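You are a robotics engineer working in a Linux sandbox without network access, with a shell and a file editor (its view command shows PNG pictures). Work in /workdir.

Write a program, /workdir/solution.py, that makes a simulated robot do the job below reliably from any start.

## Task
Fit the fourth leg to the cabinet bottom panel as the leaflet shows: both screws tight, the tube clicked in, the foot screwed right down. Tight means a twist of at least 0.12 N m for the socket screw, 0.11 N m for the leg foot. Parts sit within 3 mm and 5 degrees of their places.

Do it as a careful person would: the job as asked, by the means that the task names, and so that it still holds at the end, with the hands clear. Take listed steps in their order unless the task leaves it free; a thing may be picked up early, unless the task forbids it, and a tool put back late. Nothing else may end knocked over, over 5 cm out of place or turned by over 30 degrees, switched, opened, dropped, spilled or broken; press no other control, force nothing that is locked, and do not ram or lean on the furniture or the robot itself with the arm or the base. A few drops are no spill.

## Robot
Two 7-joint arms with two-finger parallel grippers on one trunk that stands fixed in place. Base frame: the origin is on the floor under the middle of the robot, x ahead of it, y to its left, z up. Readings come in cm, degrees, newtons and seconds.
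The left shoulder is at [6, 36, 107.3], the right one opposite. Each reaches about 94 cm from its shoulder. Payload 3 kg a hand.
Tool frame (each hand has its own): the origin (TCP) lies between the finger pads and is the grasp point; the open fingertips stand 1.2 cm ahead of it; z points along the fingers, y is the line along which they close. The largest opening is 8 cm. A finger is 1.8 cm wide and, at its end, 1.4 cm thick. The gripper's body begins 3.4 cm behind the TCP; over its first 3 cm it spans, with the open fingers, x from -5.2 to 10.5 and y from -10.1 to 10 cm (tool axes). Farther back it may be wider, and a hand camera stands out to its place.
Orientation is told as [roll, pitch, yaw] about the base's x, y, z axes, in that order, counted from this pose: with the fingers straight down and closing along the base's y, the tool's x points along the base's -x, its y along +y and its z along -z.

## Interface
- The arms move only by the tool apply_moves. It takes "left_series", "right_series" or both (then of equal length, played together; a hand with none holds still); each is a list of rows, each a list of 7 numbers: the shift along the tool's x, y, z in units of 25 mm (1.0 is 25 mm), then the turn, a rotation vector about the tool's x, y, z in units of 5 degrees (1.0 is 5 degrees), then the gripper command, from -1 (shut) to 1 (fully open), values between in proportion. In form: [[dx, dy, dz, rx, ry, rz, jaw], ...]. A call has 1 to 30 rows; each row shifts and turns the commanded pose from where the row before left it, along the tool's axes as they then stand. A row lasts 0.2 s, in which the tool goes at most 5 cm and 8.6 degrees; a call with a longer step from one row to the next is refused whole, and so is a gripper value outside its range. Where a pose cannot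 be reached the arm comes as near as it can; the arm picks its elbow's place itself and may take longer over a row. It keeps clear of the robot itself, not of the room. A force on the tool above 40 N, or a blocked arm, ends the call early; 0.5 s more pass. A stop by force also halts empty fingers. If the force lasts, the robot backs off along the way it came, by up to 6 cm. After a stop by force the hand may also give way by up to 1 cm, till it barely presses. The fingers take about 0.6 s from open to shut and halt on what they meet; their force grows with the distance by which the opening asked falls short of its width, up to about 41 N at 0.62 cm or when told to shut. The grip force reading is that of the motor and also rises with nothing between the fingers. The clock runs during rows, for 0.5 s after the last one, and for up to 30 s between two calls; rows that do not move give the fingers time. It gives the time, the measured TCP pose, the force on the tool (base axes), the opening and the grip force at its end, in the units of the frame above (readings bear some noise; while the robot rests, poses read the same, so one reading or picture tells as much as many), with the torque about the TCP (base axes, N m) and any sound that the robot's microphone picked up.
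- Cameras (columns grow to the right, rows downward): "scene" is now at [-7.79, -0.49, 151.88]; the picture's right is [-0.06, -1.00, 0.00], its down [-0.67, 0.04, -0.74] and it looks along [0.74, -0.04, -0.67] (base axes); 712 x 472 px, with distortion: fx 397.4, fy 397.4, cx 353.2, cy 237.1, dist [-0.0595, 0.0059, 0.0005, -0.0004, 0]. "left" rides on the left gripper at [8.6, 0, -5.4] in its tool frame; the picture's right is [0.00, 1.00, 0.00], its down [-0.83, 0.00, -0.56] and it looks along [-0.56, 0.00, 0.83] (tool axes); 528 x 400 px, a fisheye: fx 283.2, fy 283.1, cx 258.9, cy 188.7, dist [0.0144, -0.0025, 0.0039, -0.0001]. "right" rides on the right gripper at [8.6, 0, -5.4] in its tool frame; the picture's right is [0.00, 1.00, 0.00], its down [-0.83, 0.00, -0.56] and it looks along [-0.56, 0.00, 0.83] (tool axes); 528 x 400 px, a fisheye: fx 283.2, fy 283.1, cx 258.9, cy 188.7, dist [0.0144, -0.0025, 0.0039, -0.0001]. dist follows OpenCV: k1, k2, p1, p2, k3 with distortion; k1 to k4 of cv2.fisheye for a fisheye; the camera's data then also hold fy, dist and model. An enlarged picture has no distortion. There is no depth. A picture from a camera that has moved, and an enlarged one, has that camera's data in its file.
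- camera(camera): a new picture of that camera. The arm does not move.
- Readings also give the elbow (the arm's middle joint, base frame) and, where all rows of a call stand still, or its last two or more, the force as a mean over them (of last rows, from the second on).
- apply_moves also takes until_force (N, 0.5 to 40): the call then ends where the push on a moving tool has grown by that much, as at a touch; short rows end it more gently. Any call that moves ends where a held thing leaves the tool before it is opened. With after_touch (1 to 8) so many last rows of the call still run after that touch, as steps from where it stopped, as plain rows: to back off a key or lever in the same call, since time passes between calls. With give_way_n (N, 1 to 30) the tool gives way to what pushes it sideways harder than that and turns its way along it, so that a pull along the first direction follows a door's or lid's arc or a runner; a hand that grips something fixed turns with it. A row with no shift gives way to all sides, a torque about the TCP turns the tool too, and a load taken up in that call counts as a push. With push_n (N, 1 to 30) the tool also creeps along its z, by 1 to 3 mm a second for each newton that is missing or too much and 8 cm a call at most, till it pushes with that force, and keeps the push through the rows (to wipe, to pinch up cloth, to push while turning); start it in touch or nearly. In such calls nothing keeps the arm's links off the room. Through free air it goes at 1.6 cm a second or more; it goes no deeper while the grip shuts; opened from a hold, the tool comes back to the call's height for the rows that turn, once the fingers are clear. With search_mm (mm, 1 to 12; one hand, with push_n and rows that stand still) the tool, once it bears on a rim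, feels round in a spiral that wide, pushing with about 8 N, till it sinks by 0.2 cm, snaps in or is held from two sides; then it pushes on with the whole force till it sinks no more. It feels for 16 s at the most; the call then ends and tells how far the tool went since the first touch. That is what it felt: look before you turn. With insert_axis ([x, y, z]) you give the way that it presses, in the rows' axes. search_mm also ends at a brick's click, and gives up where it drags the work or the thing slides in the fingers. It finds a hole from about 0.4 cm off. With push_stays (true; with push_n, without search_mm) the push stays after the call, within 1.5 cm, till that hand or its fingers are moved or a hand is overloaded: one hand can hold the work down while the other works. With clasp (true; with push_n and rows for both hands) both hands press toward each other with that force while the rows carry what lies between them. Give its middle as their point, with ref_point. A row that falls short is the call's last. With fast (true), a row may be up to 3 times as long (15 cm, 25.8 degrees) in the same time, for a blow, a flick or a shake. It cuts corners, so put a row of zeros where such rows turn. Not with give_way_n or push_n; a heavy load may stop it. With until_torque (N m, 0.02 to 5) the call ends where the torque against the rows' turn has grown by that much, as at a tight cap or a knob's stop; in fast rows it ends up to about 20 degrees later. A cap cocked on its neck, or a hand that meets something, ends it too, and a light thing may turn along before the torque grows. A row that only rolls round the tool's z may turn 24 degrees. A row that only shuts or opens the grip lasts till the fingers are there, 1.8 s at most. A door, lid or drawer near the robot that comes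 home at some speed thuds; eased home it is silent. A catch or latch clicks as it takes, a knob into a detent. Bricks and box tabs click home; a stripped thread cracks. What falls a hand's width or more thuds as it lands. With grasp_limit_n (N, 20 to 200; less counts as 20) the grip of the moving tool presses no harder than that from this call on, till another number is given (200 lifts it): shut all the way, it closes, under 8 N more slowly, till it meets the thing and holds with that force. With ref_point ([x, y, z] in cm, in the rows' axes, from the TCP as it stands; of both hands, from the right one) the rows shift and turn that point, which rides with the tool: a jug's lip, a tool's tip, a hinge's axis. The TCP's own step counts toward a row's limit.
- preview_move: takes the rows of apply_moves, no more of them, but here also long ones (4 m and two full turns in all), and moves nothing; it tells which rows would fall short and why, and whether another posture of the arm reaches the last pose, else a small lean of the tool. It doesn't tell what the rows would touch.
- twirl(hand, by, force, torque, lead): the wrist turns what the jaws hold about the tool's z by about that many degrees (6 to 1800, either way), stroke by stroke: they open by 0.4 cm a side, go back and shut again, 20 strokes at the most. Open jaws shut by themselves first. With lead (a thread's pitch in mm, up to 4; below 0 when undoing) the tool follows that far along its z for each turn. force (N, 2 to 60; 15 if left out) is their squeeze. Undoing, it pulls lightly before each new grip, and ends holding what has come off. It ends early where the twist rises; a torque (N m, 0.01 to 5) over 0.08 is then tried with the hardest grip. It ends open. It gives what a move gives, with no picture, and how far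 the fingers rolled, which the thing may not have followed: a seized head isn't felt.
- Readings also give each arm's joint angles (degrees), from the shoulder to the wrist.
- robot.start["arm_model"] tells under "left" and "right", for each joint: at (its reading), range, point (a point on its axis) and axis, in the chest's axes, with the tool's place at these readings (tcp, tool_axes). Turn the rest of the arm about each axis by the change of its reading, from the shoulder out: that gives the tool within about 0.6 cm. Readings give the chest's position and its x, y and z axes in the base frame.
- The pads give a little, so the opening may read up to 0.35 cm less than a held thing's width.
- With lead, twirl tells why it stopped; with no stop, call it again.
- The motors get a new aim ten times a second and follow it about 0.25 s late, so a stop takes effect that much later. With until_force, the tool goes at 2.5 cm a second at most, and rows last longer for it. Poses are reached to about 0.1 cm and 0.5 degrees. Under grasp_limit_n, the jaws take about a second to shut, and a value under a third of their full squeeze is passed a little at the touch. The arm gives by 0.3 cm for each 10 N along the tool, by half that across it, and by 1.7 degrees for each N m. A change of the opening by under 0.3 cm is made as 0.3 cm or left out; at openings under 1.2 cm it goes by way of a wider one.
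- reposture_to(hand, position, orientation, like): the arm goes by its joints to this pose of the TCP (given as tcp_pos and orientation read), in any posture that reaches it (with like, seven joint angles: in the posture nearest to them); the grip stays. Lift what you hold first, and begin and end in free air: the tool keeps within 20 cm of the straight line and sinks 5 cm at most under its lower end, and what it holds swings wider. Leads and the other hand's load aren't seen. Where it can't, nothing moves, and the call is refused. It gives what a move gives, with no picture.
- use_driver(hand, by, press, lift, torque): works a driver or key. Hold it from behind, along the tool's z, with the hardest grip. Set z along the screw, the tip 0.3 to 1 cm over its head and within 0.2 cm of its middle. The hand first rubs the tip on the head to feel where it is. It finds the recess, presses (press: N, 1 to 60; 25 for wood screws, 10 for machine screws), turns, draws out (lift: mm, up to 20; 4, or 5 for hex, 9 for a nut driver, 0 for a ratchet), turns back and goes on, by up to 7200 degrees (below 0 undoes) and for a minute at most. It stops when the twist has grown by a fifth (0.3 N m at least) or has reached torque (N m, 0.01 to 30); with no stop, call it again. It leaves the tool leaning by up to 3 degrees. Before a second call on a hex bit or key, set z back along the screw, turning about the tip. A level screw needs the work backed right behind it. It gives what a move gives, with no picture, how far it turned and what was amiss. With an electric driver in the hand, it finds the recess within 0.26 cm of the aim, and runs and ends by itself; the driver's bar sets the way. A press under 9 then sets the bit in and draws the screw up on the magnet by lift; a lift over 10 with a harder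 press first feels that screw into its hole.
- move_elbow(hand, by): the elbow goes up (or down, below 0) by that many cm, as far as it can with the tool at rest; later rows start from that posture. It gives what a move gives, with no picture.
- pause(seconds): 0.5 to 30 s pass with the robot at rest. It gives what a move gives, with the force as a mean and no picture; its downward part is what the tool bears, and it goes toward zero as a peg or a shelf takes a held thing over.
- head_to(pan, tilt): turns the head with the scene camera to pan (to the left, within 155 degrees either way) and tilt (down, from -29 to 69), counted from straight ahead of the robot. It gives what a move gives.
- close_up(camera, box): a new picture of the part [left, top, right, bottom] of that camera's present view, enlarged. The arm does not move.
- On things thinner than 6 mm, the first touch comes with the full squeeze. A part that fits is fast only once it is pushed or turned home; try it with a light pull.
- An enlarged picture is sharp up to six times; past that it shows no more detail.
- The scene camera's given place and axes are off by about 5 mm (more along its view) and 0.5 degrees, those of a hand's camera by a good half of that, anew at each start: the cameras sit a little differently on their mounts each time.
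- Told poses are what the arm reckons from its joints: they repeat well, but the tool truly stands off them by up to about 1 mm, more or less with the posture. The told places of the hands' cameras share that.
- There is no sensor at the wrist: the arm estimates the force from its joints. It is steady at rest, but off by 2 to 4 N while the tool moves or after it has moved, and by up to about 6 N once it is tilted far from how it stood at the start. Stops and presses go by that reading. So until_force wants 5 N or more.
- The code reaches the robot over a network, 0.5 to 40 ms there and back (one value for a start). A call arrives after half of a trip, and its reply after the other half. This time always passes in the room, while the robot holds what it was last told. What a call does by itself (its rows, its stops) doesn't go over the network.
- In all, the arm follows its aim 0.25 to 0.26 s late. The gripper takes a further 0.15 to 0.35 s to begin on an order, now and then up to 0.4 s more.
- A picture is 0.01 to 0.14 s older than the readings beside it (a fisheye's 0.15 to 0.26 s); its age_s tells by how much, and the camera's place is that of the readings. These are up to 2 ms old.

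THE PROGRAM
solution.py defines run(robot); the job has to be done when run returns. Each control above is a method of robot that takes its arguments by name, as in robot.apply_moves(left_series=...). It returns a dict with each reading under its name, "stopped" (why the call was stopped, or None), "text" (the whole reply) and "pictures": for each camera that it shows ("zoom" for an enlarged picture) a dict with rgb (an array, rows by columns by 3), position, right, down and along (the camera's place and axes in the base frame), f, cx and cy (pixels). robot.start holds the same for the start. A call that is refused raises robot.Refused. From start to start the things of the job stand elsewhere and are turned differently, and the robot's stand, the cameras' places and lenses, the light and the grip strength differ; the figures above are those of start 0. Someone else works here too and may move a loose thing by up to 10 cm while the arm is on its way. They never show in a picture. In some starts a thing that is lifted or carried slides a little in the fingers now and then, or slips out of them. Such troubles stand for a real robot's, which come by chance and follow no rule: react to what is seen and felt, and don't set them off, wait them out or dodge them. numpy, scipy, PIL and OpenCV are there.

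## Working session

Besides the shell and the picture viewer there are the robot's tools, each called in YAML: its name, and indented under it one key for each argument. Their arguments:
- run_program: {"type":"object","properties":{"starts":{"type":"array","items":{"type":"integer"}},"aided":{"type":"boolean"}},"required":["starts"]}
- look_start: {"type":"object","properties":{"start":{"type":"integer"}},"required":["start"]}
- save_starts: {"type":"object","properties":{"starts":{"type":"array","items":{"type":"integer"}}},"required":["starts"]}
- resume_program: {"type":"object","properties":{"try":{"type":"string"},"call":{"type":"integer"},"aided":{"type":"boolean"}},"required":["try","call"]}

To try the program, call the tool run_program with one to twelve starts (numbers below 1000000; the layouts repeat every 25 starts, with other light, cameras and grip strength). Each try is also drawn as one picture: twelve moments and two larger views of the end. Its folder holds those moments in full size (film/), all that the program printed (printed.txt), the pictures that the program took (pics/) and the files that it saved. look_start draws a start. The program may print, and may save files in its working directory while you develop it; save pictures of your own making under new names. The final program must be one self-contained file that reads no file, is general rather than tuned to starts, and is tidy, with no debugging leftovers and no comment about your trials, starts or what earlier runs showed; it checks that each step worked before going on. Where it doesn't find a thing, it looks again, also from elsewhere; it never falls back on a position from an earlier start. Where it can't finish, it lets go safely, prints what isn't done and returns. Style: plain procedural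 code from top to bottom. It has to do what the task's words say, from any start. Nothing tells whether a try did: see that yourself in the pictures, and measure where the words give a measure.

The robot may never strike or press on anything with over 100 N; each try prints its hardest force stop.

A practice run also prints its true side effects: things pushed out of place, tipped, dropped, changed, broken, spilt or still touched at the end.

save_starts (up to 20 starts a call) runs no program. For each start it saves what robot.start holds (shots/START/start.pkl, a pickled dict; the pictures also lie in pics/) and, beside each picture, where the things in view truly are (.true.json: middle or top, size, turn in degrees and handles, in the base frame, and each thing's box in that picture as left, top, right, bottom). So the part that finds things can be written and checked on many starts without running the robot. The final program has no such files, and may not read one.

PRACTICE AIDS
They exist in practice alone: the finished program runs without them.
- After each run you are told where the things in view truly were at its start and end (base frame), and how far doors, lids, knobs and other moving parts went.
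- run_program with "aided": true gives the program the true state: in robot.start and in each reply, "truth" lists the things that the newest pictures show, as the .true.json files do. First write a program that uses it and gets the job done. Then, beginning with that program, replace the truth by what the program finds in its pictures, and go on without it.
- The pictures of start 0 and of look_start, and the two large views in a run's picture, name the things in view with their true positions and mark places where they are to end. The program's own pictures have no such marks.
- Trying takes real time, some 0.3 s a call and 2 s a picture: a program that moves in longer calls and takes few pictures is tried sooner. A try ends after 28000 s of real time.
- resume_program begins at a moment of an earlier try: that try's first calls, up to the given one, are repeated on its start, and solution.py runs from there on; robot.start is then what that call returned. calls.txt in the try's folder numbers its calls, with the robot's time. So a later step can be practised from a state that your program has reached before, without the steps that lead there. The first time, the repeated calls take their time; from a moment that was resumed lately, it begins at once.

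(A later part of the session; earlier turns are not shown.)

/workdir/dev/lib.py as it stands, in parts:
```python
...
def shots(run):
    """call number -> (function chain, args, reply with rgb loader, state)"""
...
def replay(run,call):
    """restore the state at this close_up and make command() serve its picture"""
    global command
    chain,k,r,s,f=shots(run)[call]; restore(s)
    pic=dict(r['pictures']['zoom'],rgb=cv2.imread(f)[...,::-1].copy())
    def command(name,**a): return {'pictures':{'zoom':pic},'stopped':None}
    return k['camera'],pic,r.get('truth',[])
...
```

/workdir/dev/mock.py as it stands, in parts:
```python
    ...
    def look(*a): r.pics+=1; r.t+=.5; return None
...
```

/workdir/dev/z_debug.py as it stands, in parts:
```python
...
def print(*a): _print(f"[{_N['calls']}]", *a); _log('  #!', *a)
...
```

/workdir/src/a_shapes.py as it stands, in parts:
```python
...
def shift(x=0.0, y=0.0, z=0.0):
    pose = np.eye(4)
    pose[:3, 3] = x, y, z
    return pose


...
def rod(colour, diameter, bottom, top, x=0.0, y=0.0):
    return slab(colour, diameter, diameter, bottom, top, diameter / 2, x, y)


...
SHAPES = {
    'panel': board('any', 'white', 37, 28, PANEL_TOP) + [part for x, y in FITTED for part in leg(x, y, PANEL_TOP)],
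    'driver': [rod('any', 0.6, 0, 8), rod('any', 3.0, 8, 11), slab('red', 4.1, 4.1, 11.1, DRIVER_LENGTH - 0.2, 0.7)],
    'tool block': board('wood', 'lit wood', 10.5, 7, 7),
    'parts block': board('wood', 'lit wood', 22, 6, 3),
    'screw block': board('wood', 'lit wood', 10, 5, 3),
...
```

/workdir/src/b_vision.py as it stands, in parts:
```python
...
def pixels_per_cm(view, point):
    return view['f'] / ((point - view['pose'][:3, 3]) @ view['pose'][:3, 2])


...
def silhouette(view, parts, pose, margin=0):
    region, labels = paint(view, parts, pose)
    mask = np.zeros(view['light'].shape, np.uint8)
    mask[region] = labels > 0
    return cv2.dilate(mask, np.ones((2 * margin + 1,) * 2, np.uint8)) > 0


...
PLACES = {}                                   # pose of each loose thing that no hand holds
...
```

```bash
cd /workdir && cat src/f_job.py; cat dev/z_debug.py; cat dev/build.py
```

```text
# ---------------------------------------------------------------- the job

SCREW_SET = -0.1                              # height of a screw's tip over the panel when it stands in its hole
SCREWS = list(zip(('first screw', 'second screw'), SCREW_HOLES))
PITCH, FOOT_TURN = 0.3, 1437                  # the foot's thread, and the turn from its start to its end
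FOOT_TWIST = 0.14                             # in N m, with a margin over what is asked
FOOT_TURNS = []                               # the turns that the foot has been given
HAND_OVER = {}                                # the tools' poses when the driver changed hands


def find_things():
    survey()
    for name in loose(THINGS):
        ensure_known(name)
    align_head_camera()


def seat_strain(panel):
    """How far the left arm is from its limit when it works upright at the seat."""
    points = apply(panel @ SEAT, [(x, 0, z) for x in (-3.3, 3.3) for z in (2, 24)])
    return max(stretch('left', pointing(point)) for point in points) - REACH


def sweep(goal):
    """The panel's poses on a straight way to the goal."""
    way = goal[:3, 3] - PLACES['panel'][:3, 3]
    return [shift(*way * share) @ PLACES['panel'] for share in (0.25, 0.5, 0.75, 1)]


def drag_panel(goal):
    """Slide the panel to the goal by a leg, best by one that runs ahead of its middle or behind it."""
    way = unit(apply(inv(PLACES['panel']), goal[:3, 3]))
    options = [(cost + abs(x * way[1] - y * way[0]) / 2, hand, grasp) for x, y in FITTED
               for cost, hand, grasp in grasps(['left'], (x, y, PANEL_TOP + LEG_HEIGHT - 0.6), LEANS[:5])]
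    if not drag('panel', options, goal, find=lambda hand, name: None):
        raise Trouble('the left hand cannot take the panel')


def bring_panel():
    """If the seat is out of the left arm's reach, draw the panel nearer. The screwdriver may have to make room."""
    ensure_known('panel')
    if seat_strain(PLACES['panel']) < -1.2:
        return

    def in_the_way(goal, name, pose):
        return min(gaps(apply(pose, thing_skin(name)), SHAPES['panel'], panel).min() for panel in sweep(goal)) < 1.2

    def penalty(goal):
        if seat_strain(goal) > -2.7 or not on_table(outline(SHAPES['panel'], goal), -4).all():
            return np.inf
        crowding = max(12 - outline(SHAPES['panel'], goal)[:, 1].min(), 0) * (distance(goal, PLACES['panel']) > 4)
        return crowding + sum((6 if name == 'screwdriver' else np.inf) for name, pose in PLACES.items()
                              if name != 'panel' and in_the_way(goal, name, pose))

    options = [(norm(way), shift(*way) @ PLACES['panel']) for way in grid((-24, 3), (-12, 13), 1.0)]
    _, goal = next(best_first(options, penalty), (0, None))
    if goal is None:
        raise Trouble('there is no room to bring the panel within reach')
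    here = PLACES.get('screwdriver')
    if here is not None and in_the_way(goal, 'screwdriver', here):
        def extra_cost(spot):
            needed = -16 < middle(SHAPES['screwdriver'], spot)[1] < goal[1, 3]
            if spot[0, 3] > 74 or in_the_way(goal, 'screwdriver', spot):
                return np.inf
            return distance(spot, here) / 20 + 10 * needed

        carry('screwdriver', lambda: free_spots('screwdriver', (0, -45, 45, -90, 90), extra_cost))
    drag_panel(goal)
    sight_seat()


def join_panel(name, part_count):
    """From now on the thing is a part of the panel."""
    DONE.append(name)
    PLACES.pop(name, None)
    SHAPES['panel'] = SHAPES['panel'][:2 + 4 * len(FITTED)] + leg(*SEAT[:3, 3])[:part_count]


def seat_socket():
    def goals():
        return [(0, seat()), (0, seat() @ turn(Z, 180))]

    ensure_known('panel')
    if not holds('left', 'socket'):
        fetch('socket', from_above('socket', (0, 12, -12, 24, -24)), goals())
    sight_seat()
    measure_load()
    _, pose = go_over('left', goals(), PEG + 1.5)
    settle('left', shift(z=PEG + 0.25) @ pose)
    move('left', shift(z=-0.8) @ pose, step=0.2, until_force=14)
    if tool('left')[2, 3] > pose[2, 3] + PEG / 2:
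        feel_for_hole('left', 14, 4)
    if tool('left')[2, 3] > pose[2, 3] + 0.3:
        move('left', shift(z=3) @ tool('left'))
        raise Trouble('the pegs of the socket did not go in')
    release('left')
    join_panel('socket', 2)


def take_screw(stand):
    options = [(cost + 12 * grasp[0, 1] ** 2, hand, grasp) for cost, hand, grasp in from_above('screw')]
    for _ in range(2):
        if not any(holds(hand, 'screw block') for hand in SIDE):
            ensure_known('screw block')
            PLACES['screw'] = PLACES['screw block'] @ shift(*stand)
            try:
                if take('screw', options, find=sight_screw):
                    return
            finally:
                PLACES.pop('screw', None)
        carry('screw block', lambda: spots_for_left('screw block', np.add(SCREW_STANDS, GRIP_HEIGHT['screw'] * Z)))
    raise Trouble('the left hand cannot take a screw')


def set_screws():
    """Stand both screws in their holes with the fingers."""
    for (screw, hole), stand in zip(SCREWS, SCREW_STANDS):
        if screw not in DONE:
            ensure_known('panel')
            if not holds('left', 'screw'):
                take_screw(stand)
            sight_seat()
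            measure_load()
            lower_into(any_turn(seat() @ shift(*hole) @ shift(z=SCREW_SET)), PLATE - SCREW_SET + 0.3, 5, 0.28)
            release('left')
            DONE.append(screw)


def put_back(name):
    if name in HOMES:
        if not any(holds(hand, name) for hand in SIDE):
            ensure_known(name)
        carry(name, lambda: spots_near(name, HOMES[name]))
        del HOMES[name]


def put_panel_back():
    """The panel may swing about the leg by which it is slid, so it is looked at afterwards."""
    if 'panel' in HOMES:
        ensure_known('panel')
        home = min((HOMES['panel'], HOMES['panel'] @ turn(Z, 180)), key=lambda home: turn_between(home, PLACES['panel']))
        drag_panel(home)
        survey()
        ensure_known('panel')
        if distance(PLACES['panel'], home) > 1.5 or abs(wrap(turn_between(PLACES['panel'], home), 180)) > 5:
            raise Trouble('the panel is not back in its place')
        del HOMES['panel']


def fetch_driver():
    """The right hand draws the driver from its block, from the side, and the left one takes it from behind."""
    if not holds('right', 'driver'):
        ensure_known('driver')
        ensure_known('tool block')
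        sight_tool_block()
        options = [(abs(yaw) / 5, 'right', turn(Z, yaw) @ pointing((-1, 0, 14.6), 0, 62)) for yaw in range(-10, 21, 5)]
        if not take('driver', options, find=check_driver, rise=9):
            raise Trouble('the right hand cannot take the driver')
        HAND_OVER['drawn'] = tool('right')
    giving = pointing((69, 10, 103), 35, 62)
    taking = pointing(apply(giving @ HELD['right'][1], [0, 0, 19.8]), 35 - 180)
    hand_over('right', giving, taking, 8)
    measure_load()
    HAND_OVER.update(right=giving, driver=taking @ HELD['left'][1])


def drive_screws():
    if not holds('left', 'driver'):
        fetch_driver()
    for screw, hole in SCREWS:
        if f'{screw} tight' not in DONE:
            ensure_known('panel')
            sight_seat()
            measure_load()
            head = seat() @ shift(*hole) @ shift(z=SCREW_SET + SCREW_LENGTH)
            _, pose = go_over('left', any_turn(shift(z=0.55) @ head), 2)
            settle('left', pose)
            reply = command('use_driver', hand='left', by=3600, press=15, lift=4)
            tip = (tool('left') @ HELD['left'][1])[2, 3]
            move('left', shift(z=4) @ tool('left'), step=1)
            if 'twist' not in (reply['stopped'] or '') or tip > head[2, 3] - 0.7:
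                raise Trouble(f'the {screw} was not driven home: {reply["stopped"]}')
            DONE.append(f'{screw} tight')


def return_driver():
    """Hand the driver back as it was handed over, and lower it into its hole."""
    if 'driver' not in HOMES:
        return
    if holds('left', 'driver'):
        measure_load()
        hand_over('left', HAND_OVER['driver'] @ inv(HELD['left'][1]), HAND_OVER['right'], 8)
    if not holds('right', 'driver'):
        raise Trouble('no hand holds the driver')
    drawn = HAND_OVER['drawn']
    go('right', drawn)
    settle('right', shift(z=-2) @ drawn)
    if move('right', shift(z=-4) @ drawn, step=0.3, until_force=7):
        feel_for_hole('right', 9, 10)
    move('right', shift(z=drawn[2, 3] - 9.3 - tool('right')[2, 3]) @ tool('right'), step=0.5, until_force=12)
    if tool('right')[2, 3] > drawn[2, 3] - 7.5:
        move('right', drawn, step=1)
        raise Trouble('the driver does not go into its block')
    release('right')
    PLACES['driver'] = HOMES.pop('driver')
    park('right')


def stand_tube_down():
    """The left hand has the tube by the wrong end. It stands it where the right hand can take it from the side."""
    def extra_cost(goal):
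        near = room(around(goal[:3, 3] + [-3, -4, 0], [6, 6, 2]))
        return norm(goal[:2, 3] - (64, -4)) / 10 + 3 * (3 - near) if abs(goal[1, 3]) < 24 else np.inf

    set_down('left', free_spots('tube', range(0, 360, 45), extra_cost, STANCES['tube'][1] @ turn(Y, 180)))


def fetch_tube():
    """Get the tube into the left hand, by its countersunk end."""
    if not holds('right', 'tube'):
        if holds('left', 'tube'):
            stand_tube_down()
        else:
            ensure_known('tube')
            face_tube()
        if PLACES['tube'][2, 2] > 0.5:
            return fetch('tube', from_above('tube'))
        # The left hand will come to the free end, so the camera may be on that side only where it leans well away.
        options = [option for option in side_grasps(['right'], -2.3, (110, 100, 120, 90, 80, 70))
                   if option[2][2, 0] < 0 or option[2][2, 2] > 0.1]
        if not (take('tube', options) or clear_away('tube') and take('tube', options)):
            raise Trouble('the right hand cannot take the tube')
    in_hand = HELD['right'][1]
    lean = angle_between(in_hand[:3, 2], -Z) / 2
    taking = pointing((62, 6, 94.5), -90, lean)
    givings = [taking @ inv(pointing((0, 0, GRIP_HEIGHT['tube']), yaw)) @ inv(in_hand) for yaw in np.arange(0, 360, 7.5)]
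    hand_over('right', min(givings, key=lambda giving: giving[2, 2]), taking, 7)


def press_home():
    """Press what the left hand grips straight down with 30 N. Gives True if it is heard to snap in."""
    rows = rows_along('left', [shift(z=-0.1 * row) @ tool('left') for row in range(1, 21)])
    return 'snap' in follow('left', rows, until_force=max(30 - READINGS['left_force'][2], 10)).get('heard', '')


def click_tube():
    ensure_known('panel')
    if not holds('left', 'tube') or HELD['left'][1][2, 2] > 0:
        fetch_tube()
    sight_seat()
    measure_load()
    lower_into(any_turn(seat() @ shift(z=PLATE + TUBE_LENGTH / 2 + 0.4)), BOSS - PLATE, 10, 0.6, feel=True)
    if not press_home():
        move('left', shift(z=5) @ tool('left'), step=0.5)
        HELD['left'] = 'tube', HELD['left'][1] @ turn(Y, 180)
        raise Trouble('the tube did not click in')
    release('left')
    join_panel('tube', 3)


def set_foot():
    """Stand the foot on the start of its thread."""
    ensure_known('panel')
    if not holds('left', 'foot'):
        fetch('foot', from_above('foot'))
    sight_seat()
    measure_load()
    lower_into(any_turn(seat() @ shift(z=LEG_HEIGHT - FOOT_HEIGHT + FOOT_TURN * PITCH / 360)), 0.9, 6, 0.25)
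    del HELD['left']
    set_opening('left', 6.2)
    join_panel('foot', 4)


def come_to_foot():
    """Bring the open fingers about the foot, with the tool on the leg's axis. Gives the tool's pose."""
    height = LEG_HEIGHT - FOOT_HEIGHT + GRIP_HEIGHT['foot'] + max(FOOT_TURN - sum(FOOT_TURNS), 0) * PITCH / 360
    if norm(tool('left')[:3, 3] - apply(seat(), height * Z)) > 1:
        OPENING['left'] = GRIPS['foot'][0]
        sight_seat()
        go_to_any('left', view_poses(apply(seat(), height * Z), (0, 0, 6), leans=(0,)))
    unwind = np.clip(-90 - READINGS['left_joint angles'][6], 0, 90)
    pose = pointing(apply(seat(), height * Z), present_posture('left')[3] + unwind)
    settle('left', pose)
    return pose


def twist_foot(pose, angle):
    """Turn the foot slowly by a small angle and let go. Gives the twist that the wrist lost in letting go."""
    move('left', pose @ turn(Z, -angle))
    set_opening('left', 0, grasp_limit_n=20)
    if abs(width('left') - GRIPS['foot'][1]) > 0.45:
        raise Trouble('the left hand did not get hold of the foot')
    gripped = tool('left')
    poses = [pose @ turn(Z, -rest) for rest in np.linspace(angle, 0, 11)[1:]]
    held = follow('left', rows_along('left', poses + [pose] * 2), until_torque=0.35)['left_moment'][2]
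    FOOT_TURNS.append(turn_vector(inv(gripped) @ tool('left'))[2])
    return held - set_opening('left', 5.9)['left_moment'][2]


def screw_foot():
    """Twirl the foot most of the way. Then go on in small steps, as a knock at the end would twist the tube out."""
    ensure_known('panel')
    come_to_foot()
    for _ in range(4):
        if (rest := FOOT_TURN - 55 - sum(FOOT_TURNS)) > 10:
            reply = command('twirl', hand='left', by=min(rest, 800), force=20, lead=10 * PITCH)
            FOOT_TURNS.append(reply['fingers rolled'])
    set_opening('left', 5.9)
    pose = come_to_foot()
    twists, tight = [0.0], False
    while len(twists) < 40 and not tight:
        twists.append(twist_foot(pose, np.clip(abs(FOOT_TURN - sum(FOOT_TURNS)) / 2, 2.5, 14)))
        # The readings scatter, so those before the thread's end have to be the higher to count.
        tight = np.mean(twists[-2:]) > FOOT_TWIST + 0.012 * np.clip(FOOT_TURN - 3 - sum(FOOT_TURNS), 0, 15)
    set_opening('left', GRIPS['foot'][0])
    move('left', shift(z=6) @ pose)
    if not tight or sum(FOOT_TURNS) < FOOT_TURN - 120:
        raise Trouble('the foot is not screwed right down')


def recover():
    """After trouble: see what the hands still hold, get them clear, and check where everything is."""
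    for hand in SIDE:
        if hand in HELD and abs(width(hand) - GRIPS[HELD[hand][0]][1]) > 0.6:
            lose(hand)
        if tool(hand)[2, 3] < TABLE + 20:
            move(hand, shift(z=5) @ tool(hand), step=1)
    survey()


def attempt(step):
    """Do a step; after trouble, try it again from what is then seen. Gives True if it is done."""
    for number in range(5):
        try:
            if number:
                recover()
            step()
            return True
        except Trouble as trouble:
            print('Trouble:', trouble)
    return False


def empty_hands():
    """Put down what the hands hold, wherever there is room."""
    for hand, (name, in_hand) in list(HELD.items()):
        here = tool(hand) @ in_hand
        stances = {'driver': shift(z=1) @ turn(Y, 60), 'tube': STANCES['tube'][1] @ turn(Y, 180 * (here[2, 2] < 0))}
        set_down(hand, free_spots(name, range(0, 360, 45), lambda goal: distance(goal, here) / 20,
                                  stances.get(name, STANCES.get(name, [LEVEL])[0])))


# Each step: what it is called, what does it, and whether the later work depends on it.
STEPS = [
    ('find the things', find_things, True),
    ('bring the panel within reach', bring_panel, True),
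    ('measure the seat', calibrate_hand_camera, True),
    ('seat the socket', seat_socket, True),
    ('stand the screws in their holes', set_screws, True),
    ('put the screw block back', lambda: put_back('screw block'), False),
    ('drive the screws', drive_screws, True),
    ('put the driver back', return_driver, False),
    ('click the tube in', click_tube, True),
    ('stand the foot on its thread', set_foot, True),
    ('screw the foot down', screw_foot, True),
    ('put the parts block back', lambda: put_back('parts block'), False),
    ('put the panel back', put_panel_back, False),
    ('put the screwdriver back', lambda: put_back('screwdriver'), False),
]


def start(robot):
    READINGS.update(robot.start, robot=robot)
    for hand in SIDE:
        LENSES[hand] = robot.start['pictures'][hand]
        MOUNTS[hand] = inv(tool(hand)) @ camera_pose(LENSES[hand])
    command('head_to', pan=0, tilt=42)
    LENSES['scene'] = command('camera', camera='scene')['pictures']['scene']


def run(robot):
    start(robot)
    undone, stuck = [], False
    for name, step, needed in STEPS:
        if (stuck and needed) or not attempt(step):
            undone.append(name)
            stuck = stuck or needed
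            if step is not drive_screws:
                attempt(empty_hands)
    for hand in SIDE:
        attempt(lambda: park(hand))
    print('Not done: ' + '; '.join(undone) if undone else 'The leg is fitted.')


# ======== development harness
import pickle, traceback, base64, time
np.set_printoptions(precision=2, suppress=True, linewidth=220)
_N = {'calls': 0, 'truth': [], 'replies': []}
_KEYS = 'PLACES HELD HOMES DONE EDGES FAULTS MOUNTS LENSES OPENING HAND_OVER FOOT_TURNS FALLEN'.split()
_NAMES = {'panel': 'cabinet bottom panel', 'driver': 'electric cross screwdriver', 'tool block': 'tool block', 'parts block': 'leg parts block',
          'screw block': 'screw block', 'screwdriver': 'cross screwdriver', 'socket': 'leg socket', 'foot': 'leg foot', 'tube': 'leg tube', 'screw': 'socket screw'}
def _log(*a):
    with open('log.txt', 'a') as f: f.write(' '.join(map(str, a)) + '\n')
def _state():
    s = {k: globals()[k] for k in _KEYS}
    s['LENSES'] = {c: {k: (v.shape if k == 'rgb' else v) for k, v in l.items()} for c, l in LENSES.items()}
    s['panel'] = len(SHAPES['panel']); s['READINGS'] = {k: v for k, v in READINGS.items() if k.startswith(('left_', 'right_', 'time'))}
    return pickle.dumps(s)
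def _restore(b):
    s = pickle.loads(b)
    for k in _KEYS:
        o = globals()[k]; o.clear(); o.extend(s.get(k, [])) if isinstance(o, list) else o.update(s.get(k, {}))
    for l in LENSES.values(): l['rgb'] = np.zeros(l['rgb'], np.uint8)
    SHAPES['panel'] = (SHAPES['panel'][:14] + leg(*SEAT[:3, 3]))[:s['panel']]; READINGS.update(s['READINGS'])
def _err(name, pose):
    ts = [t for t in _N['truth'] if t['name'] == _NAMES.get(name)]
    if not ts: return ''
    c = apply(pose, [0, 0, .85]) if name == 'socket' else middle(SHAPES[name], pose)
    t = min(ts, key=lambda t: norm(c - t['centre']))
    return f"{name} err {c - t['centre']} tilt {angle_between(pose[:3, 2], Z):.1f}/{t.get('tilt')} yaw {wrap(heading(pose[:3, 0]) - t.get('yaw', 0), 180):.1f}"
_command = command
_DROPS = {}; _RNG = []; _PLAN = {}; _DROP_P = [1.0]
def _inject(k):
    h = 'left' if 'left_series' in k else 'right'
    rows = k[h + '_series']
    if not _RNG: _RNG.append(np.random.default_rng(int(abs(LENSES['scene']['f']) * 1000) + _N['calls']))
    for x in SIDE:
        if x not in HELD: _PLAN.pop(x, None)
    if h not in HELD or len(k) > 1 or not _DROPS.get(HELD[h][0]) or OTHER[h] in HELD: return None
    if h not in _PLAN: _PLAN[h] = _RNG[0].integers(3, 36 if h == 'left' and HELD[h][0] in GRIP_HEIGHT else 16) if _RNG[0].random() < _DROP_P[0] else 1e9
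    if len(rows) < 3 or _PLAN[h] >= len(rows): _PLAN[h] -= len(rows); return None
    n = int(max(_PLAN.pop(h), 0)); _DROPS[HELD[h][0]] -= 1
    jaw = min(width(h) + 0.6, 8) / 4 - 1
    still = [0, 0, 0, 0, 0, 0]
    rows = rows[:max(n - 1, 0)] + [r[:6] + [jaw] for r in (rows + [still] * 3)[max(n - 1, 0):n + 3]] + [still + [jaw], still + [-1]]
    return {h + '_series': rows[-30:]}
def command(name, **k):
    k2 = _inject(k) if name == 'apply_moves' else None
    r = _command(name, **(k2 or k)); _N['calls'] += 1
    if k2: r['stopped'] = 'INJECTED: the held thing left the tool'
    if 'truth' in r and r.get('pictures'): _N['truth'] = r['truth']
    _N['replies'].append((_N['calls'], name, k, {a: ({c: {x: y for x, y in p.items() if x != 'rgb'} for c, p in b.items()} if a == 'pictures' else b) for a, b in r.items() if a != 'text'}, _state() if name == 'close_up' else None))
    fr = '>'.join(f.name for f in traceback.extract_stack()[:-1] if f.name in globals() and f.name not in ('run', 'attempt', 'follow', '_run') and f.name[0] != '_')
    h = k.get('hand') or ('left' if 'left_series' in k else 'right' if 'right_series' in k else None)
    if name != 'pause' and (name != 'preview_move' or len(r) > 4 and any('short' in x for x in r)):
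        s = f"{_N['calls']} t{READINGS['time_s']:.0f} {fr} {name if name != 'apply_moves' else ''}"
        if h and name != 'preview_move': s += f" {h[0].upper()} {np.array(READINGS[h + '_tcp_pos'])} {np.round(READINGS[h + '_orientation']).astype(int)} F{np.round(READINGS[h + '_force']).astype(int)} w{width(h)} j{np.round(READINGS[h + '_joint angles'])[[2, 4, 5, 6]].astype(int)}"
        s += ''.join(f" |{x}: {str(r[x])[:110]}" for x in r if (x in ('heard', 'turned', 'fingers rolled') or 'reach' in x or 'short' in x or 'went' in x or x == 'stopped') and r[x])
        _log(s)
    return r
def _watch(fn, after):
    f = globals()[fn]
    def _w(*a, **k):
        r = f(*a, **k); after(r, *a, **k); return r
    globals()[fn] = _w
_watch('notice', lambda r, *a: [_log('  # seen', _err(n, PLACES[n])) for n in r[0]])
_watch('sight_screw', lambda r, *a: _log('  # screw', _err('screw', PLACES['screw'])))
_watch('find_tip', lambda r, *a: _log('  # tip contrast %.3f' % r[1], [r[0] - t['pivot'] for t in _N['truth'] if t['name'].endswith('screwdriver shaft')]))
_watch('fit_tube_end', lambda r, *a: _log('  # tube end %.3f' % r))
_watch('twist_foot', lambda r, p, a: _log('  # twist %.1f %.3f %.1f' % (a, r, sum(FOOT_TURNS))))
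_watch('fit_outline', lambda r, *a: _log('  # outline share %.2f' % r[1]))
_watch('sight_holes', lambda r: _log('  # seat', seat()[:3, 3], '%.2f' % heading(seat()[:3, 0])))
_watch('sight_seat', lambda r, *a: _log('  # seat', seat()[:3, 3], '%.2f' % heading(seat()[:3, 0]), _err('socket', seat()) if 'socket' in DONE else ''))
_watch('measure_load', lambda r: _log('  # load', HELD['left'][1][:3, 3], HELD['left'][1][:3, 2], _err(HELD['left'][0], tool('left') @ HELD['left'][1])))
_watch('calibrate_hand_camera', lambda r: _log('  # fault', FAULTS['left'][:3, 3], turn_vector(FAULTS['left']), seat()[:3, 3]))
STEPS[2] = STEPS[2][0], calibrate_hand_camera, True
_print = print
def print(*a): _print(f"[{_N['calls']}]", *a); _log('  #!', *a)
_attempt = attempt
def attempt(step):
    names = [n for n, s, _ in STEPS if s is step]
    if names:
        _log('#STEP', names[0], 'call', _N['calls']); open(f"state_{_N['calls']}_{_ALL.index(names[0])}.pkl", 'wb').write(_state())
    return _attempt(step)
_ALL = [n for n, *_ in STEPS]
_run = run
def run(robot):
    global start
    if _RESUME:
        _N['calls'] = _RESUME[0]
        def start(robot): _restore(base64.b64decode(_RESUME[2])); READINGS['robot'] = robot
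    STEPS[:] = STEPS[_RESUME[1] if _RESUME else 0:_LAST]
    try: _run(robot)
    except Exception: print(traceback.format_exc()[-900:])
    pickle.dump(_N['replies'], open('replies.pkl', 'wb'))
"""build.py [last step count] [state pickle]  -> solution.py with harness;  build.py final -> clean"""
import sys,glob,base64,re,os
src=''.join(open(f).read() for f in sorted(glob.glob('/workdir/src/[a-f]_*.py')))
a=sys.argv[1:]
if a!=['final']:
    res=None
    if len(a)>1: c,i=map(int,re.findall(r'\d+',os.path.basename(a[1]))); res=(c,i,base64.b64encode(open(a[1],'rb').read()).decode())
    src+=open('/workdir/dev/z_debug.py').read()+f"_LAST = {a[0] if a else 99}\n_RESUME = {res!r}\n"
compile(src,'s','exec'); open('/workdir/solution.py','w').write(src)
```

```bash
cd /workdir && cat dev/lib.py; cat dev/t10.py; ls runs | tail -30; cat dev/tr.py
```

```text
import glob,pickle,sys
exec(''.join(open(f).read() for f in sorted(glob.glob('/workdir/src/[a-f]_*.py'))))
np.set_printoptions(precision=2, suppress=True, linewidth=200)
import re,json,os
def restore(b):
    s=pickle.loads(b)
    for k in 'PLACES HELD HOMES DONE EDGES FAULTS MOUNTS LENSES OPENING HAND_OVER FALLEN'.split():
        o=globals()[k]; o.clear(); o.extend(s.get(k,[])) if isinstance(o,list) else o.update(s.get(k,{}))
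    for l in LENSES.values(): l['rgb']=np.zeros(l['rgb'],np.uint8)
    SHAPES['panel']=(SHAPES['panel'][:14]+leg(*SEAT[:3,3]))[:s['panel']]; READINGS.update(s['READINGS'])
_cache={}
def shots(run):
    """call number -> (function chain, args, reply with rgb loader, state)"""
    run=run if run.startswith('/') else glob.glob('/workdir/runs/'+run.replace('/','_start'))[0]
    if run not in _cache:
        R=[x for x in pickle.load(open(run+'/replies.pkl','rb')) if x[4]]
        chain={int(l.split()[0]):l.split()[2] for l in open(run+'/log.txt') if re.match(r'\d+ t.* close_up',l)}
        files=sorted(glob.glob(run+'/pics/*_zoom.png'),key=lambda f:int(f.split('/')[-1].split('_')[0]))[-len(R):]
        _cache[run]={n:(chain[n],k,r,s,f) for (n,_,k,r,s),f in zip(R,files)}
    return _cache[run]
def replay(run,call):
    """restore the state at this close_up and make command() serve its picture"""
    global command
    chain,k,r,s,f=shots(run)[call]; restore(s)
    pic=dict(r['pictures']['zoom'],rgb=cv2.imread(f)[...,::-1].copy())
    def command(name,**a): return {'pictures':{'zoom':pic},'stopped':None}
    return k['camera'],pic,r.get('truth',[])
def draw(pic,view,parts,pose,col=(0,255,0),im=None,gain=1):
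    im=np.clip(pic['rgb'][...,::-1]*float(gain),0,255).astype(np.uint8) if im is None else im
    for p in parts:
        h=cv2.convexHull(np.round(project(view,apply(pose,p['outline']))*16).astype(np.int32)); cv2.polylines(im,[h],True,col,1,cv2.LINE_AA,4)
    return im
def sheet(ims,cols=4,w=380,out='/workdir/my/a.png'):
    t=[]
    for im in ims:
        s=w/max(im.shape[:2]); im=cv2.resize(im,None,fx=s,fy=s,interpolation=cv2.INTER_AREA); c=np.zeros((w,w,3),np.uint8); c[:im.shape[0],:im.shape[1]]=im[:w,:w]; t.append(c)
    while len(t)%cols: t.append(t[0]*0)
    cv2.imwrite(out,np.vstack([np.hstack(t[i:i+cols]) for i in range(0,len(t),cols)]))
def label(im,s): cv2.putText(im,str(s),(4,22),0,.7,(0,255,255),2); return im
exec(open('/workdir/dev/lib.py').read())
ims=[]
for s in (123,124,127,128):
    S=shots(f'035/{s}')
    cs=[c for c in S if S[c][0].strip()=='look']
    print(s,cs)
    for c in cs[:3]:
        cam,pic,tr=replay(f'035/{s}',c); print(pic['rgb'].shape); ims.append(label(pic['rgb'][...,::-1].copy(),f'{s}/{c}'))
sheet(ims,3,500)
028_start103
028_start107
028_start109
028_start111
029_start101
030_start101
031_start109
031_start111
031_start112
031_start113
031_start114
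031_start115
031_start116
031_start117
031_start118
031_start119
031_start120
031_start121
032_start118
033_start112
034_start116
035_start122
035_start123
035_start124
035_start125
035_start127
035_start128
035_start129
035_start130
036_start118
"""tr.py run name from to: truth of a thing over the calls"""
import sys,pickle,glob
run=glob.glob('/workdir/runs/'+sys.argv[1].replace('/','_start'))[0]; last=None
for n,name,k,r,s in pickle.load(open(run+'/replies.pkl','rb')):
    if int(sys.argv[3])<=n<=int(sys.argv[4]) and 'truth' in r:
        t=[(t['centre'],t.get('yaw'),t.get('tilt')) for t in r['truth'] if any(t['name']==x for x in sys.argv[2].split(','))]
        if t!=last and t: print(n,name,t)
        last=t
```

```bash
cd /workdir && python3 dev/t10.py && sed -n '/^def _exp/,$p' runs/035_start123/solution.py 2>/dev/null | head -60; ls runs/035_start123
```

```text
123 [125, 129, 133, 142, 146, 150]
(475, 712, 3)
(528, 528, 3)
(528, 528, 3)
124 [116, 120, 124, 149, 153, 157]
(475, 712, 3)
(528, 528, 3)
(528, 528, 3)
127 [122, 126, 130, 157, 161, 165]
(475, 712, 3)
(528, 528, 3)
(528, 528, 3)
128 [117, 121, 125, 134, 138, 142]
(475, 712, 3)
(528, 528, 3)
(528, 528, 3)
def _exp():
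    _DROPS['screw'] = 2
    for i in range(2):
        try: set_screws()
        except Trouble as t:
            print('T', t)
            if 'screw' not in FALLEN: continue
            spot = FALLEN['screw'] * [1, 1, 0] + TABLE * Z
            recover()
            look('scene', around(spot, [14, 14, 0]))
            go_to_any('left', view_poses(spot, (-4, 0, 20), leans=(0, 15))); look('left', around(spot, [14, 14, 0]))
            ts = [t for t in _N['truth'] if t['name'] == 'socket screw']
            print(spot, [(t['centre'], t['tilt'], t['yaw']) for t in ts])
            ts = [t for t in ts if t['tilt'] > 40]
            if ts:
                c = np.array(min(ts, key=lambda t: norm(t['centre'] - spot))['centre'])
                go_to_any('left', view_poses(c, (0, 0, 11), leans=(-45, -30, 0))); look('left', around(c, [4, 4, 0]))
STEPS[4] = (STEPS[4][0], _exp, True)
calls.txt
film
film.png
log.txt
pics
printed.txt
replies.pkl
solution.py
state_11_1.pkl
state_11_2.pkl
state_27_3.pkl
state_2_0.pkl
state_54_4.pkl
```

View /workdir/my/a.png

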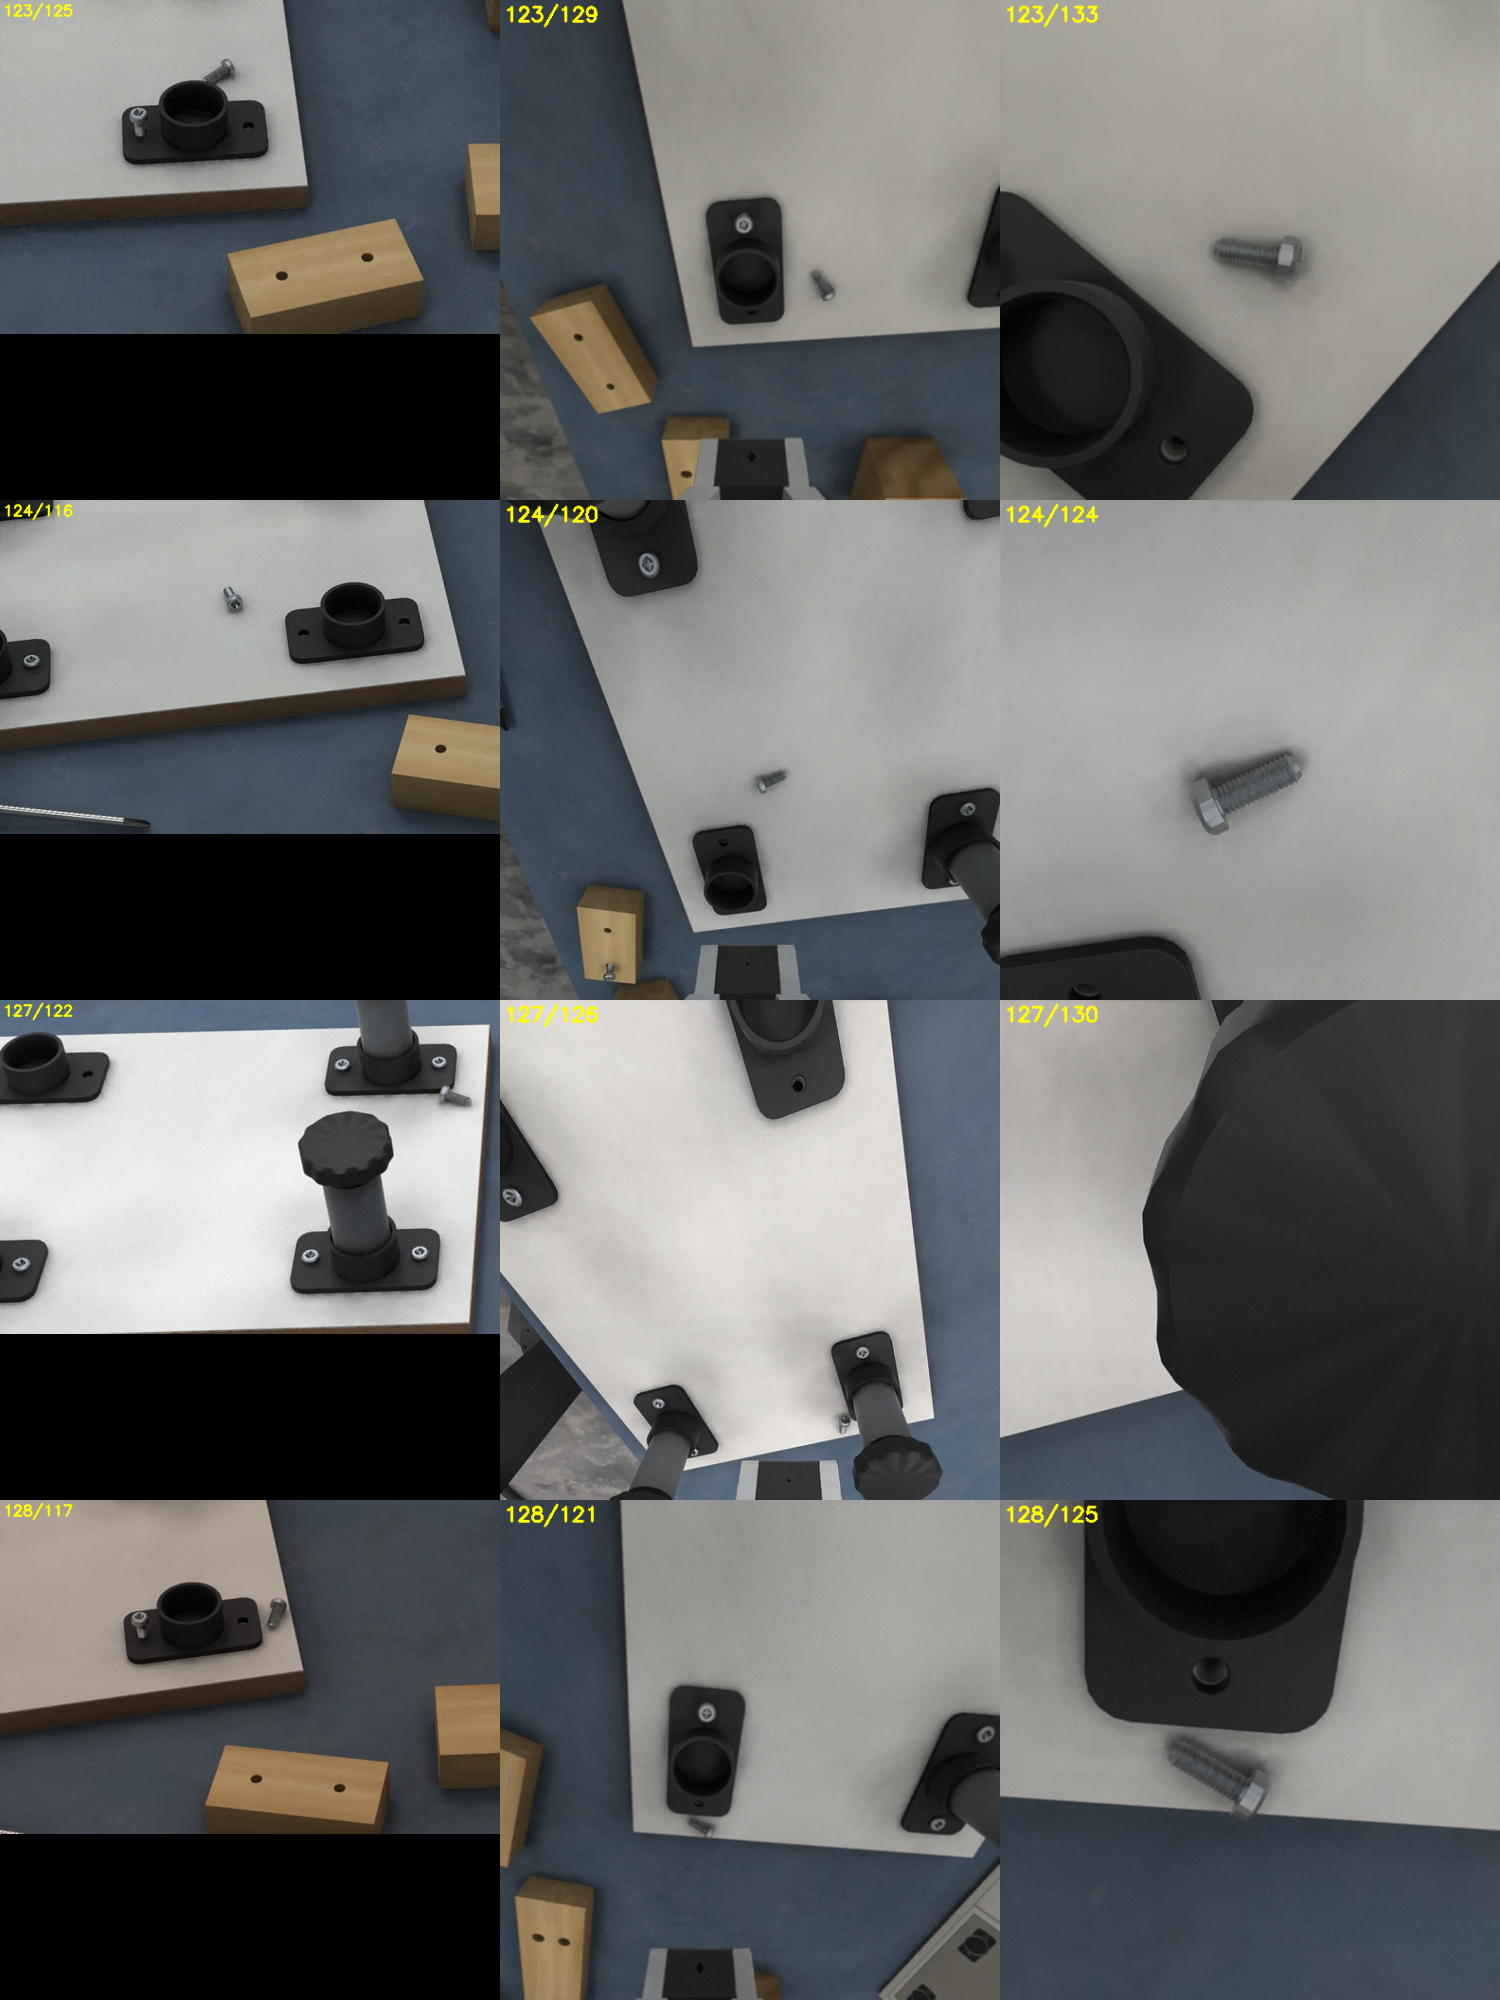

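```bash
cd /workdir && grep -l "left the tool" runs/*/log.txt | while read f; do grep -v INJECTED $f | grep "left the tool" | cut -c1-170 | sed "s|^|$(dirname $f | cut -d/ -f2) |"; done | awk '!s[$1 $2]++' | head -40
```

```text
024_start106 65 t69 set_screws>take_screw>carry>lift>take>move  L [78.26  1.69 81.12] [   0  -15 -102] F[-1  1  0] w3.62 j7 -77 |stopped: stopped in row 3 (left hand): the held thing 
024_start106 111 t120 set_screws>sight_seat>go_to_any>travel  L [79.23 23.75 86.85] [  0   0 -90] F[-2  0  1] w0.0 j7 -71 |stopped: stopped in row 5 (left hand): the held thing left t
025_start106 240 t342 click_tube>fetch_tube>hand_over>go>travel  R [ 79.46 -16.36  94.57] [  8  17 -62] F[-1  0  1] w0.0 j[-18  34  67  59] |stopped: stopped in row 6 (right hand): th
028_start111 64 t66 set_screws>take_screw>carry>set_down>go_over>travel  L [76.78 -3.9  84.16] [  21  -14 -113] F[0 0 0] w0.0 j[ 26 -17  28 -78] |stopped: stopped in row 3 (left hand)
031_start115 80 t96 seat_socket>go_over>travel  L [81.23 43.43 83.12] [  0   1 -87] F[0 0 0] w3.16 j[  5  -7  55 -90] |stopped: stopped in row 8 (left hand): the held thing left the t
031_start116 23 t32 bring_panel>carry>lift>take>move  R [61.9  15.07 79.7 ] [ 0  0 88] F[ 1  0 -1] w0.0 j[ 13 -14  54 -39] |stopped: stopped in row 3 (right hand): the held thing left
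031_start116 87 t116 seat_socket>sight_seat>go_to_any>travel  L [77.16 42.31 89.12] [   0    0 -150] F[ 0  0 -1] w0.0 j[  23  -19   56 -145] |stopped: stopped in row 19 (left hand): t
031_start116 186 t224 put_back>carry>set_down>go_over>travel  R [66.57 -3.73 85.76] [ 0  0 68] F[ 2  0 -1] w0.0 j[ 26 -23  49 -26] |stopped: stopped in row 9 (right hand): the held th
031_start116 215 t261 put_back>carry>set_down>go_over>travel  R [61.95 15.22 78.8 ] [  0 -14  88] F[1 0 4] w0.0 j[ 40 -36  42 -32] |stopped: stopped in row 14 (right hand): the held t
031_start117 330 t464 set_foot>fetch>carry>lift>take>move  R [ 64.16 -40.1   80.81] [  0  60 -99] F[ 1 -4  1] w4.12 j[ 1 65 69 34] |stopped: stopped in row 3 (right hand): the held th
034_start116 275 t378 return_driver>go>travel  R [ 78.07  -5.65 100.91] [  0 -62  19] F[1 2 0] w0.58 j[-58 127  15 -85] |stopped: stopped in row 5 (right hand): the held thing left th
036_start118 155 t159 move  L [73.71 11.5  81.17] [   0    0 -100] F[-1  2  0] w0.25 j[ 13 -13  48 -73] |stopped: stopped in row 8 (left hand): the held thing left the tool; the comma
036_start118   #! Trouble: stopped in row 8 (left hand): the held thing left the tool; the commanded pose is now the measured one
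036_start118 170 t177 move  L [73.76 11.46 81.22] [   0    0 -100] F[0 0 0] w0.0 j[ 15 -15  49 -72] |stopped: stopped in row 6 (left hand): the held thing left the tool; the commanded
036_start118 188 t197 sight_seat>go_to_any>travel  L [73.79 10.87 86.76] [  0   0 -99] F[0 2 1] w0.0 j[ 18 -16  54 -70] |stopped: stopped in row 3 (left hand): the held thing left the
036_start118 203 t215 move  L [73.83 10.95 81.32] [  0   0 -99] F[-1  0  0] w0.17 j[ 16 -17  49 -70] |stopped: stopped in row 7 (left hand): the held thing left the tool; the commande
036_start118 219 t234 move  L [74.08 10.73 81.34] [  0   0 -98] F[0 1 0] w0.0 j[ 17 -17  50 -69] |stopped: stopped in row 6 (left hand): the held thing left the tool; the commanded po
```

```bash
cd /workdir && cat > dev/t15.py <<'E'
exec(open('/workdir/dev/lib.py').read())
for s in (123,124,127,128):
    S=shots(f'035/{s}')
    cs=[c for c in S if S[c][0].strip()=='look']
    for c in cs:
        cam,pic,tr=replay(f'035/{s}',c)
        view=look(cam,np.array([[70,0,74.]]))
        ts=[t for t in tr if t['name']=='socket screw' and t['tilt']>40]
        top=silhouette(view,SHAPES['panel'][1:2],PLACES['panel']); 
        legs=silhouette(view,SHAPES['panel'][2:],PLACES['panel'],6)
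        plates=cv2.erode(silhouette(view,SHAPES['panel'][2::4],PLACES['panel']).astype(np.uint8),np.ones((9,9)))>0
        plates&=~silhouette(view,[p for i,p in enumerate(SHAPES['panel'][2:]) if i%4],PLACES['panel'],6)
        if not (top&~legs).any(): continue
        w=np.percentile(view['light'][top&~legs],75)
        out=f'{s}/{c} {cam} white {np.percentile(view["light"][top&~legs],(2,10,98))-w} plate {np.percentile(view["light"][plates],(10,50,90))-w if plates.any() else None}'
        for t in ts:
            m=silhouette(view,[rod('a',.5,-.25,.25)],shift(*t['centre']))
            if m.any(): out+=f' | screw {t["centre"]} {np.percentile(view["light"][m],(10,50,90))-w} px/cm {pixels_per_cm(view,np.array(t["centre"])):.0f}'
        print(out)
print(ts[0])
E
python3 dev/t15.py
```

```text
123/125 scene white [-1.1  -0.1   0.02] plate [-1.83 -1.36 -0.31] | screw [79.2, 4.2, 76.3] [-1.17 -0.82 -0.3 ] px/cm 23
123/129 left white [-0.42 -0.12  0.03] plate [-1.55 -1.41 -0.57] | screw [79.2, 4.2, 76.3] [-0.86 -0.75 -0.66] px/cm 15
123/133 left white [-0.42 -0.14  0.03] plate [-1.81 -1.59 -1.32] | screw [79.2, 4.2, 76.3] [-0.95 -0.71 -0.57] px/cm 43
123/142 scene white [-1.1  -0.1   0.02] plate [-1.83 -1.35 -0.31] | screw [79.2, 4.2, 76.3] [-1.15 -0.82 -0.31] px/cm 23
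123/146 left white [-0.33 -0.12  0.02] plate [-1.62 -1.41 -0.77] | screw [79.2, 4.2, 76.3] [-0.85 -0.75 -0.66] px/cm 14
123/150 left white [-0.41 -0.15  0.03] plate [-1.75 -1.58 -1.31] | screw [79.2, 4.2, 76.3] [-1.   -0.7  -0.58] px/cm 43
124/116 scene white [-0.44 -0.1   0.02] plate [-1.83 -1.35 -1.25] | screw [77.0, 16.7, 76.3] [-0.63 -0.32 -0.07] px/cm 21
124/120 left white [-0.43 -0.16  0.03] plate [-1.79 -1.57 -1.04] | screw [77.0, 16.7, 76.3] [-0.89 -0.79 -0.58] px/cm 15
124/124 left white [-0.38 -0.12  0.03] plate [-1.88 -1.49 -1.45] | screw [77.0, 16.7, 76.3] [-0.85 -0.7  -0.61] px/cm 55
124/149 scene white [-0.82 -0.13  0.02] plate [-2.  -1.4 -0.9] | screw [77.0, 16.7, 76.3] [-0.61 -0.3  -0.08] px/cm 21 | screw [83.1, 23.9, 76.3] [-0.82 -0.77 -0.17] px/cm 21
124/153 left white [-0.95 -0.15  0.05] plate [-1.59 -1.31 -0.35] | screw [77.0, 16.7, 76.3] [-0.79 -0.69 -0.32] px/cm 13 | screw [83.1, 23.9, 76.3] [-0.76 -0.54 -0.39] px/cm 15
124/157 left white [-0.37 -0.12  0.04] plate None | screw [83.1, 23.9, 76.3] [-0.63 -0.51 -0.33] px/cm 55
127/122 scene white [-0.27 -0.1   0.02] plate [-1.72 -1.33 -0.63] | screw [78.3, 15.1, 76.3] [-1.29 -0.91 -0.37] px/cm 21
127/126 left white [-0.23 -0.12  0.02] plate [-1.68 -1.34 -1.19] | screw [78.3, 15.1, 76.3] [-0.83 -0.5  -0.33] px/cm 11
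127/130 left white [-1.67 -0.88  0.05] plate [-1.58 -1.34 -0.81] | screw [78.3, 15.1, 76.3] [-1.6  -1.58 -1.56] px/cm 52
127/157 scene white [-0.32 -0.12  0.02] plate [-1.77 -1.34 -0.71] | screw [74.9, 36.6, 76.3] [-1.16 -0.65 -0.2 ] px/cm 20
127/161 left white [-0.76 -0.13  0.03] plate [-1.55 -1.3  -0.9 ] | screw [78.3, 15.1, 76.3] [-0.84 -0.6  -0.37] px/cm 11 | screw [74.9, 36.6, 76.3] [-0.8  -0.75 -0.71] px/cm 16
127/165 left white [-0.47 -0.1   0.04] plate [-1.3  -1.24 -1.19] | screw [74.9, 36.6, 76.3] [-0.86 -0.68 -0.59] px/cm 58
128/117 scene white [-0.69 -0.11  0.02] plate [-1.82 -1.34 -0.31] | screw [78.9, 9.4, 76.3] [-0.97 -0.87 -0.79] px/cm 22
128/121 left white [-0.22 -0.11  0.02] plate [-1.62 -1.43 -0.79] | screw [78.9, 9.4, 76.3] [-1.   -0.88 -0.61] px/cm 14
128/125 left white [-0.8  -0.32  0.03] plate [-1.53 -1.39 -1.28] | screw [78.9, 9.4, 76.3] [-0.95 -0.81 -0.68] px/cm 51
128/134 scene white [-0.67 -0.11  0.02] plate [-1.82 -1.34 -0.32] | screw [78.9, 9.4, 76.3] [-0.99 -0.88 -0.79] px/cm 22
128/138 left white [-0.25 -0.11  0.02] plate [-1.58 -1.39 -0.63] | screw [78.9, 9.4, 76.3] [-1.06 -0.91 -0.66] px/cm 15
128/142 left white [-0.81 -0.29  0.03] plate [-1.62 -1.42 -1.34] | screw [78.9, 9.4, 76.3] [-0.89 -0.76 -0.65] px/cm 57
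{'name': 'socket screw', 'centre': [78.9, 9.4, 76.3], 'size': [1.1, 1.1, 2.1], 'yaw': 73.0, 'tilt': 80, 'foot_top_z': [75.5, 77.1]}
```

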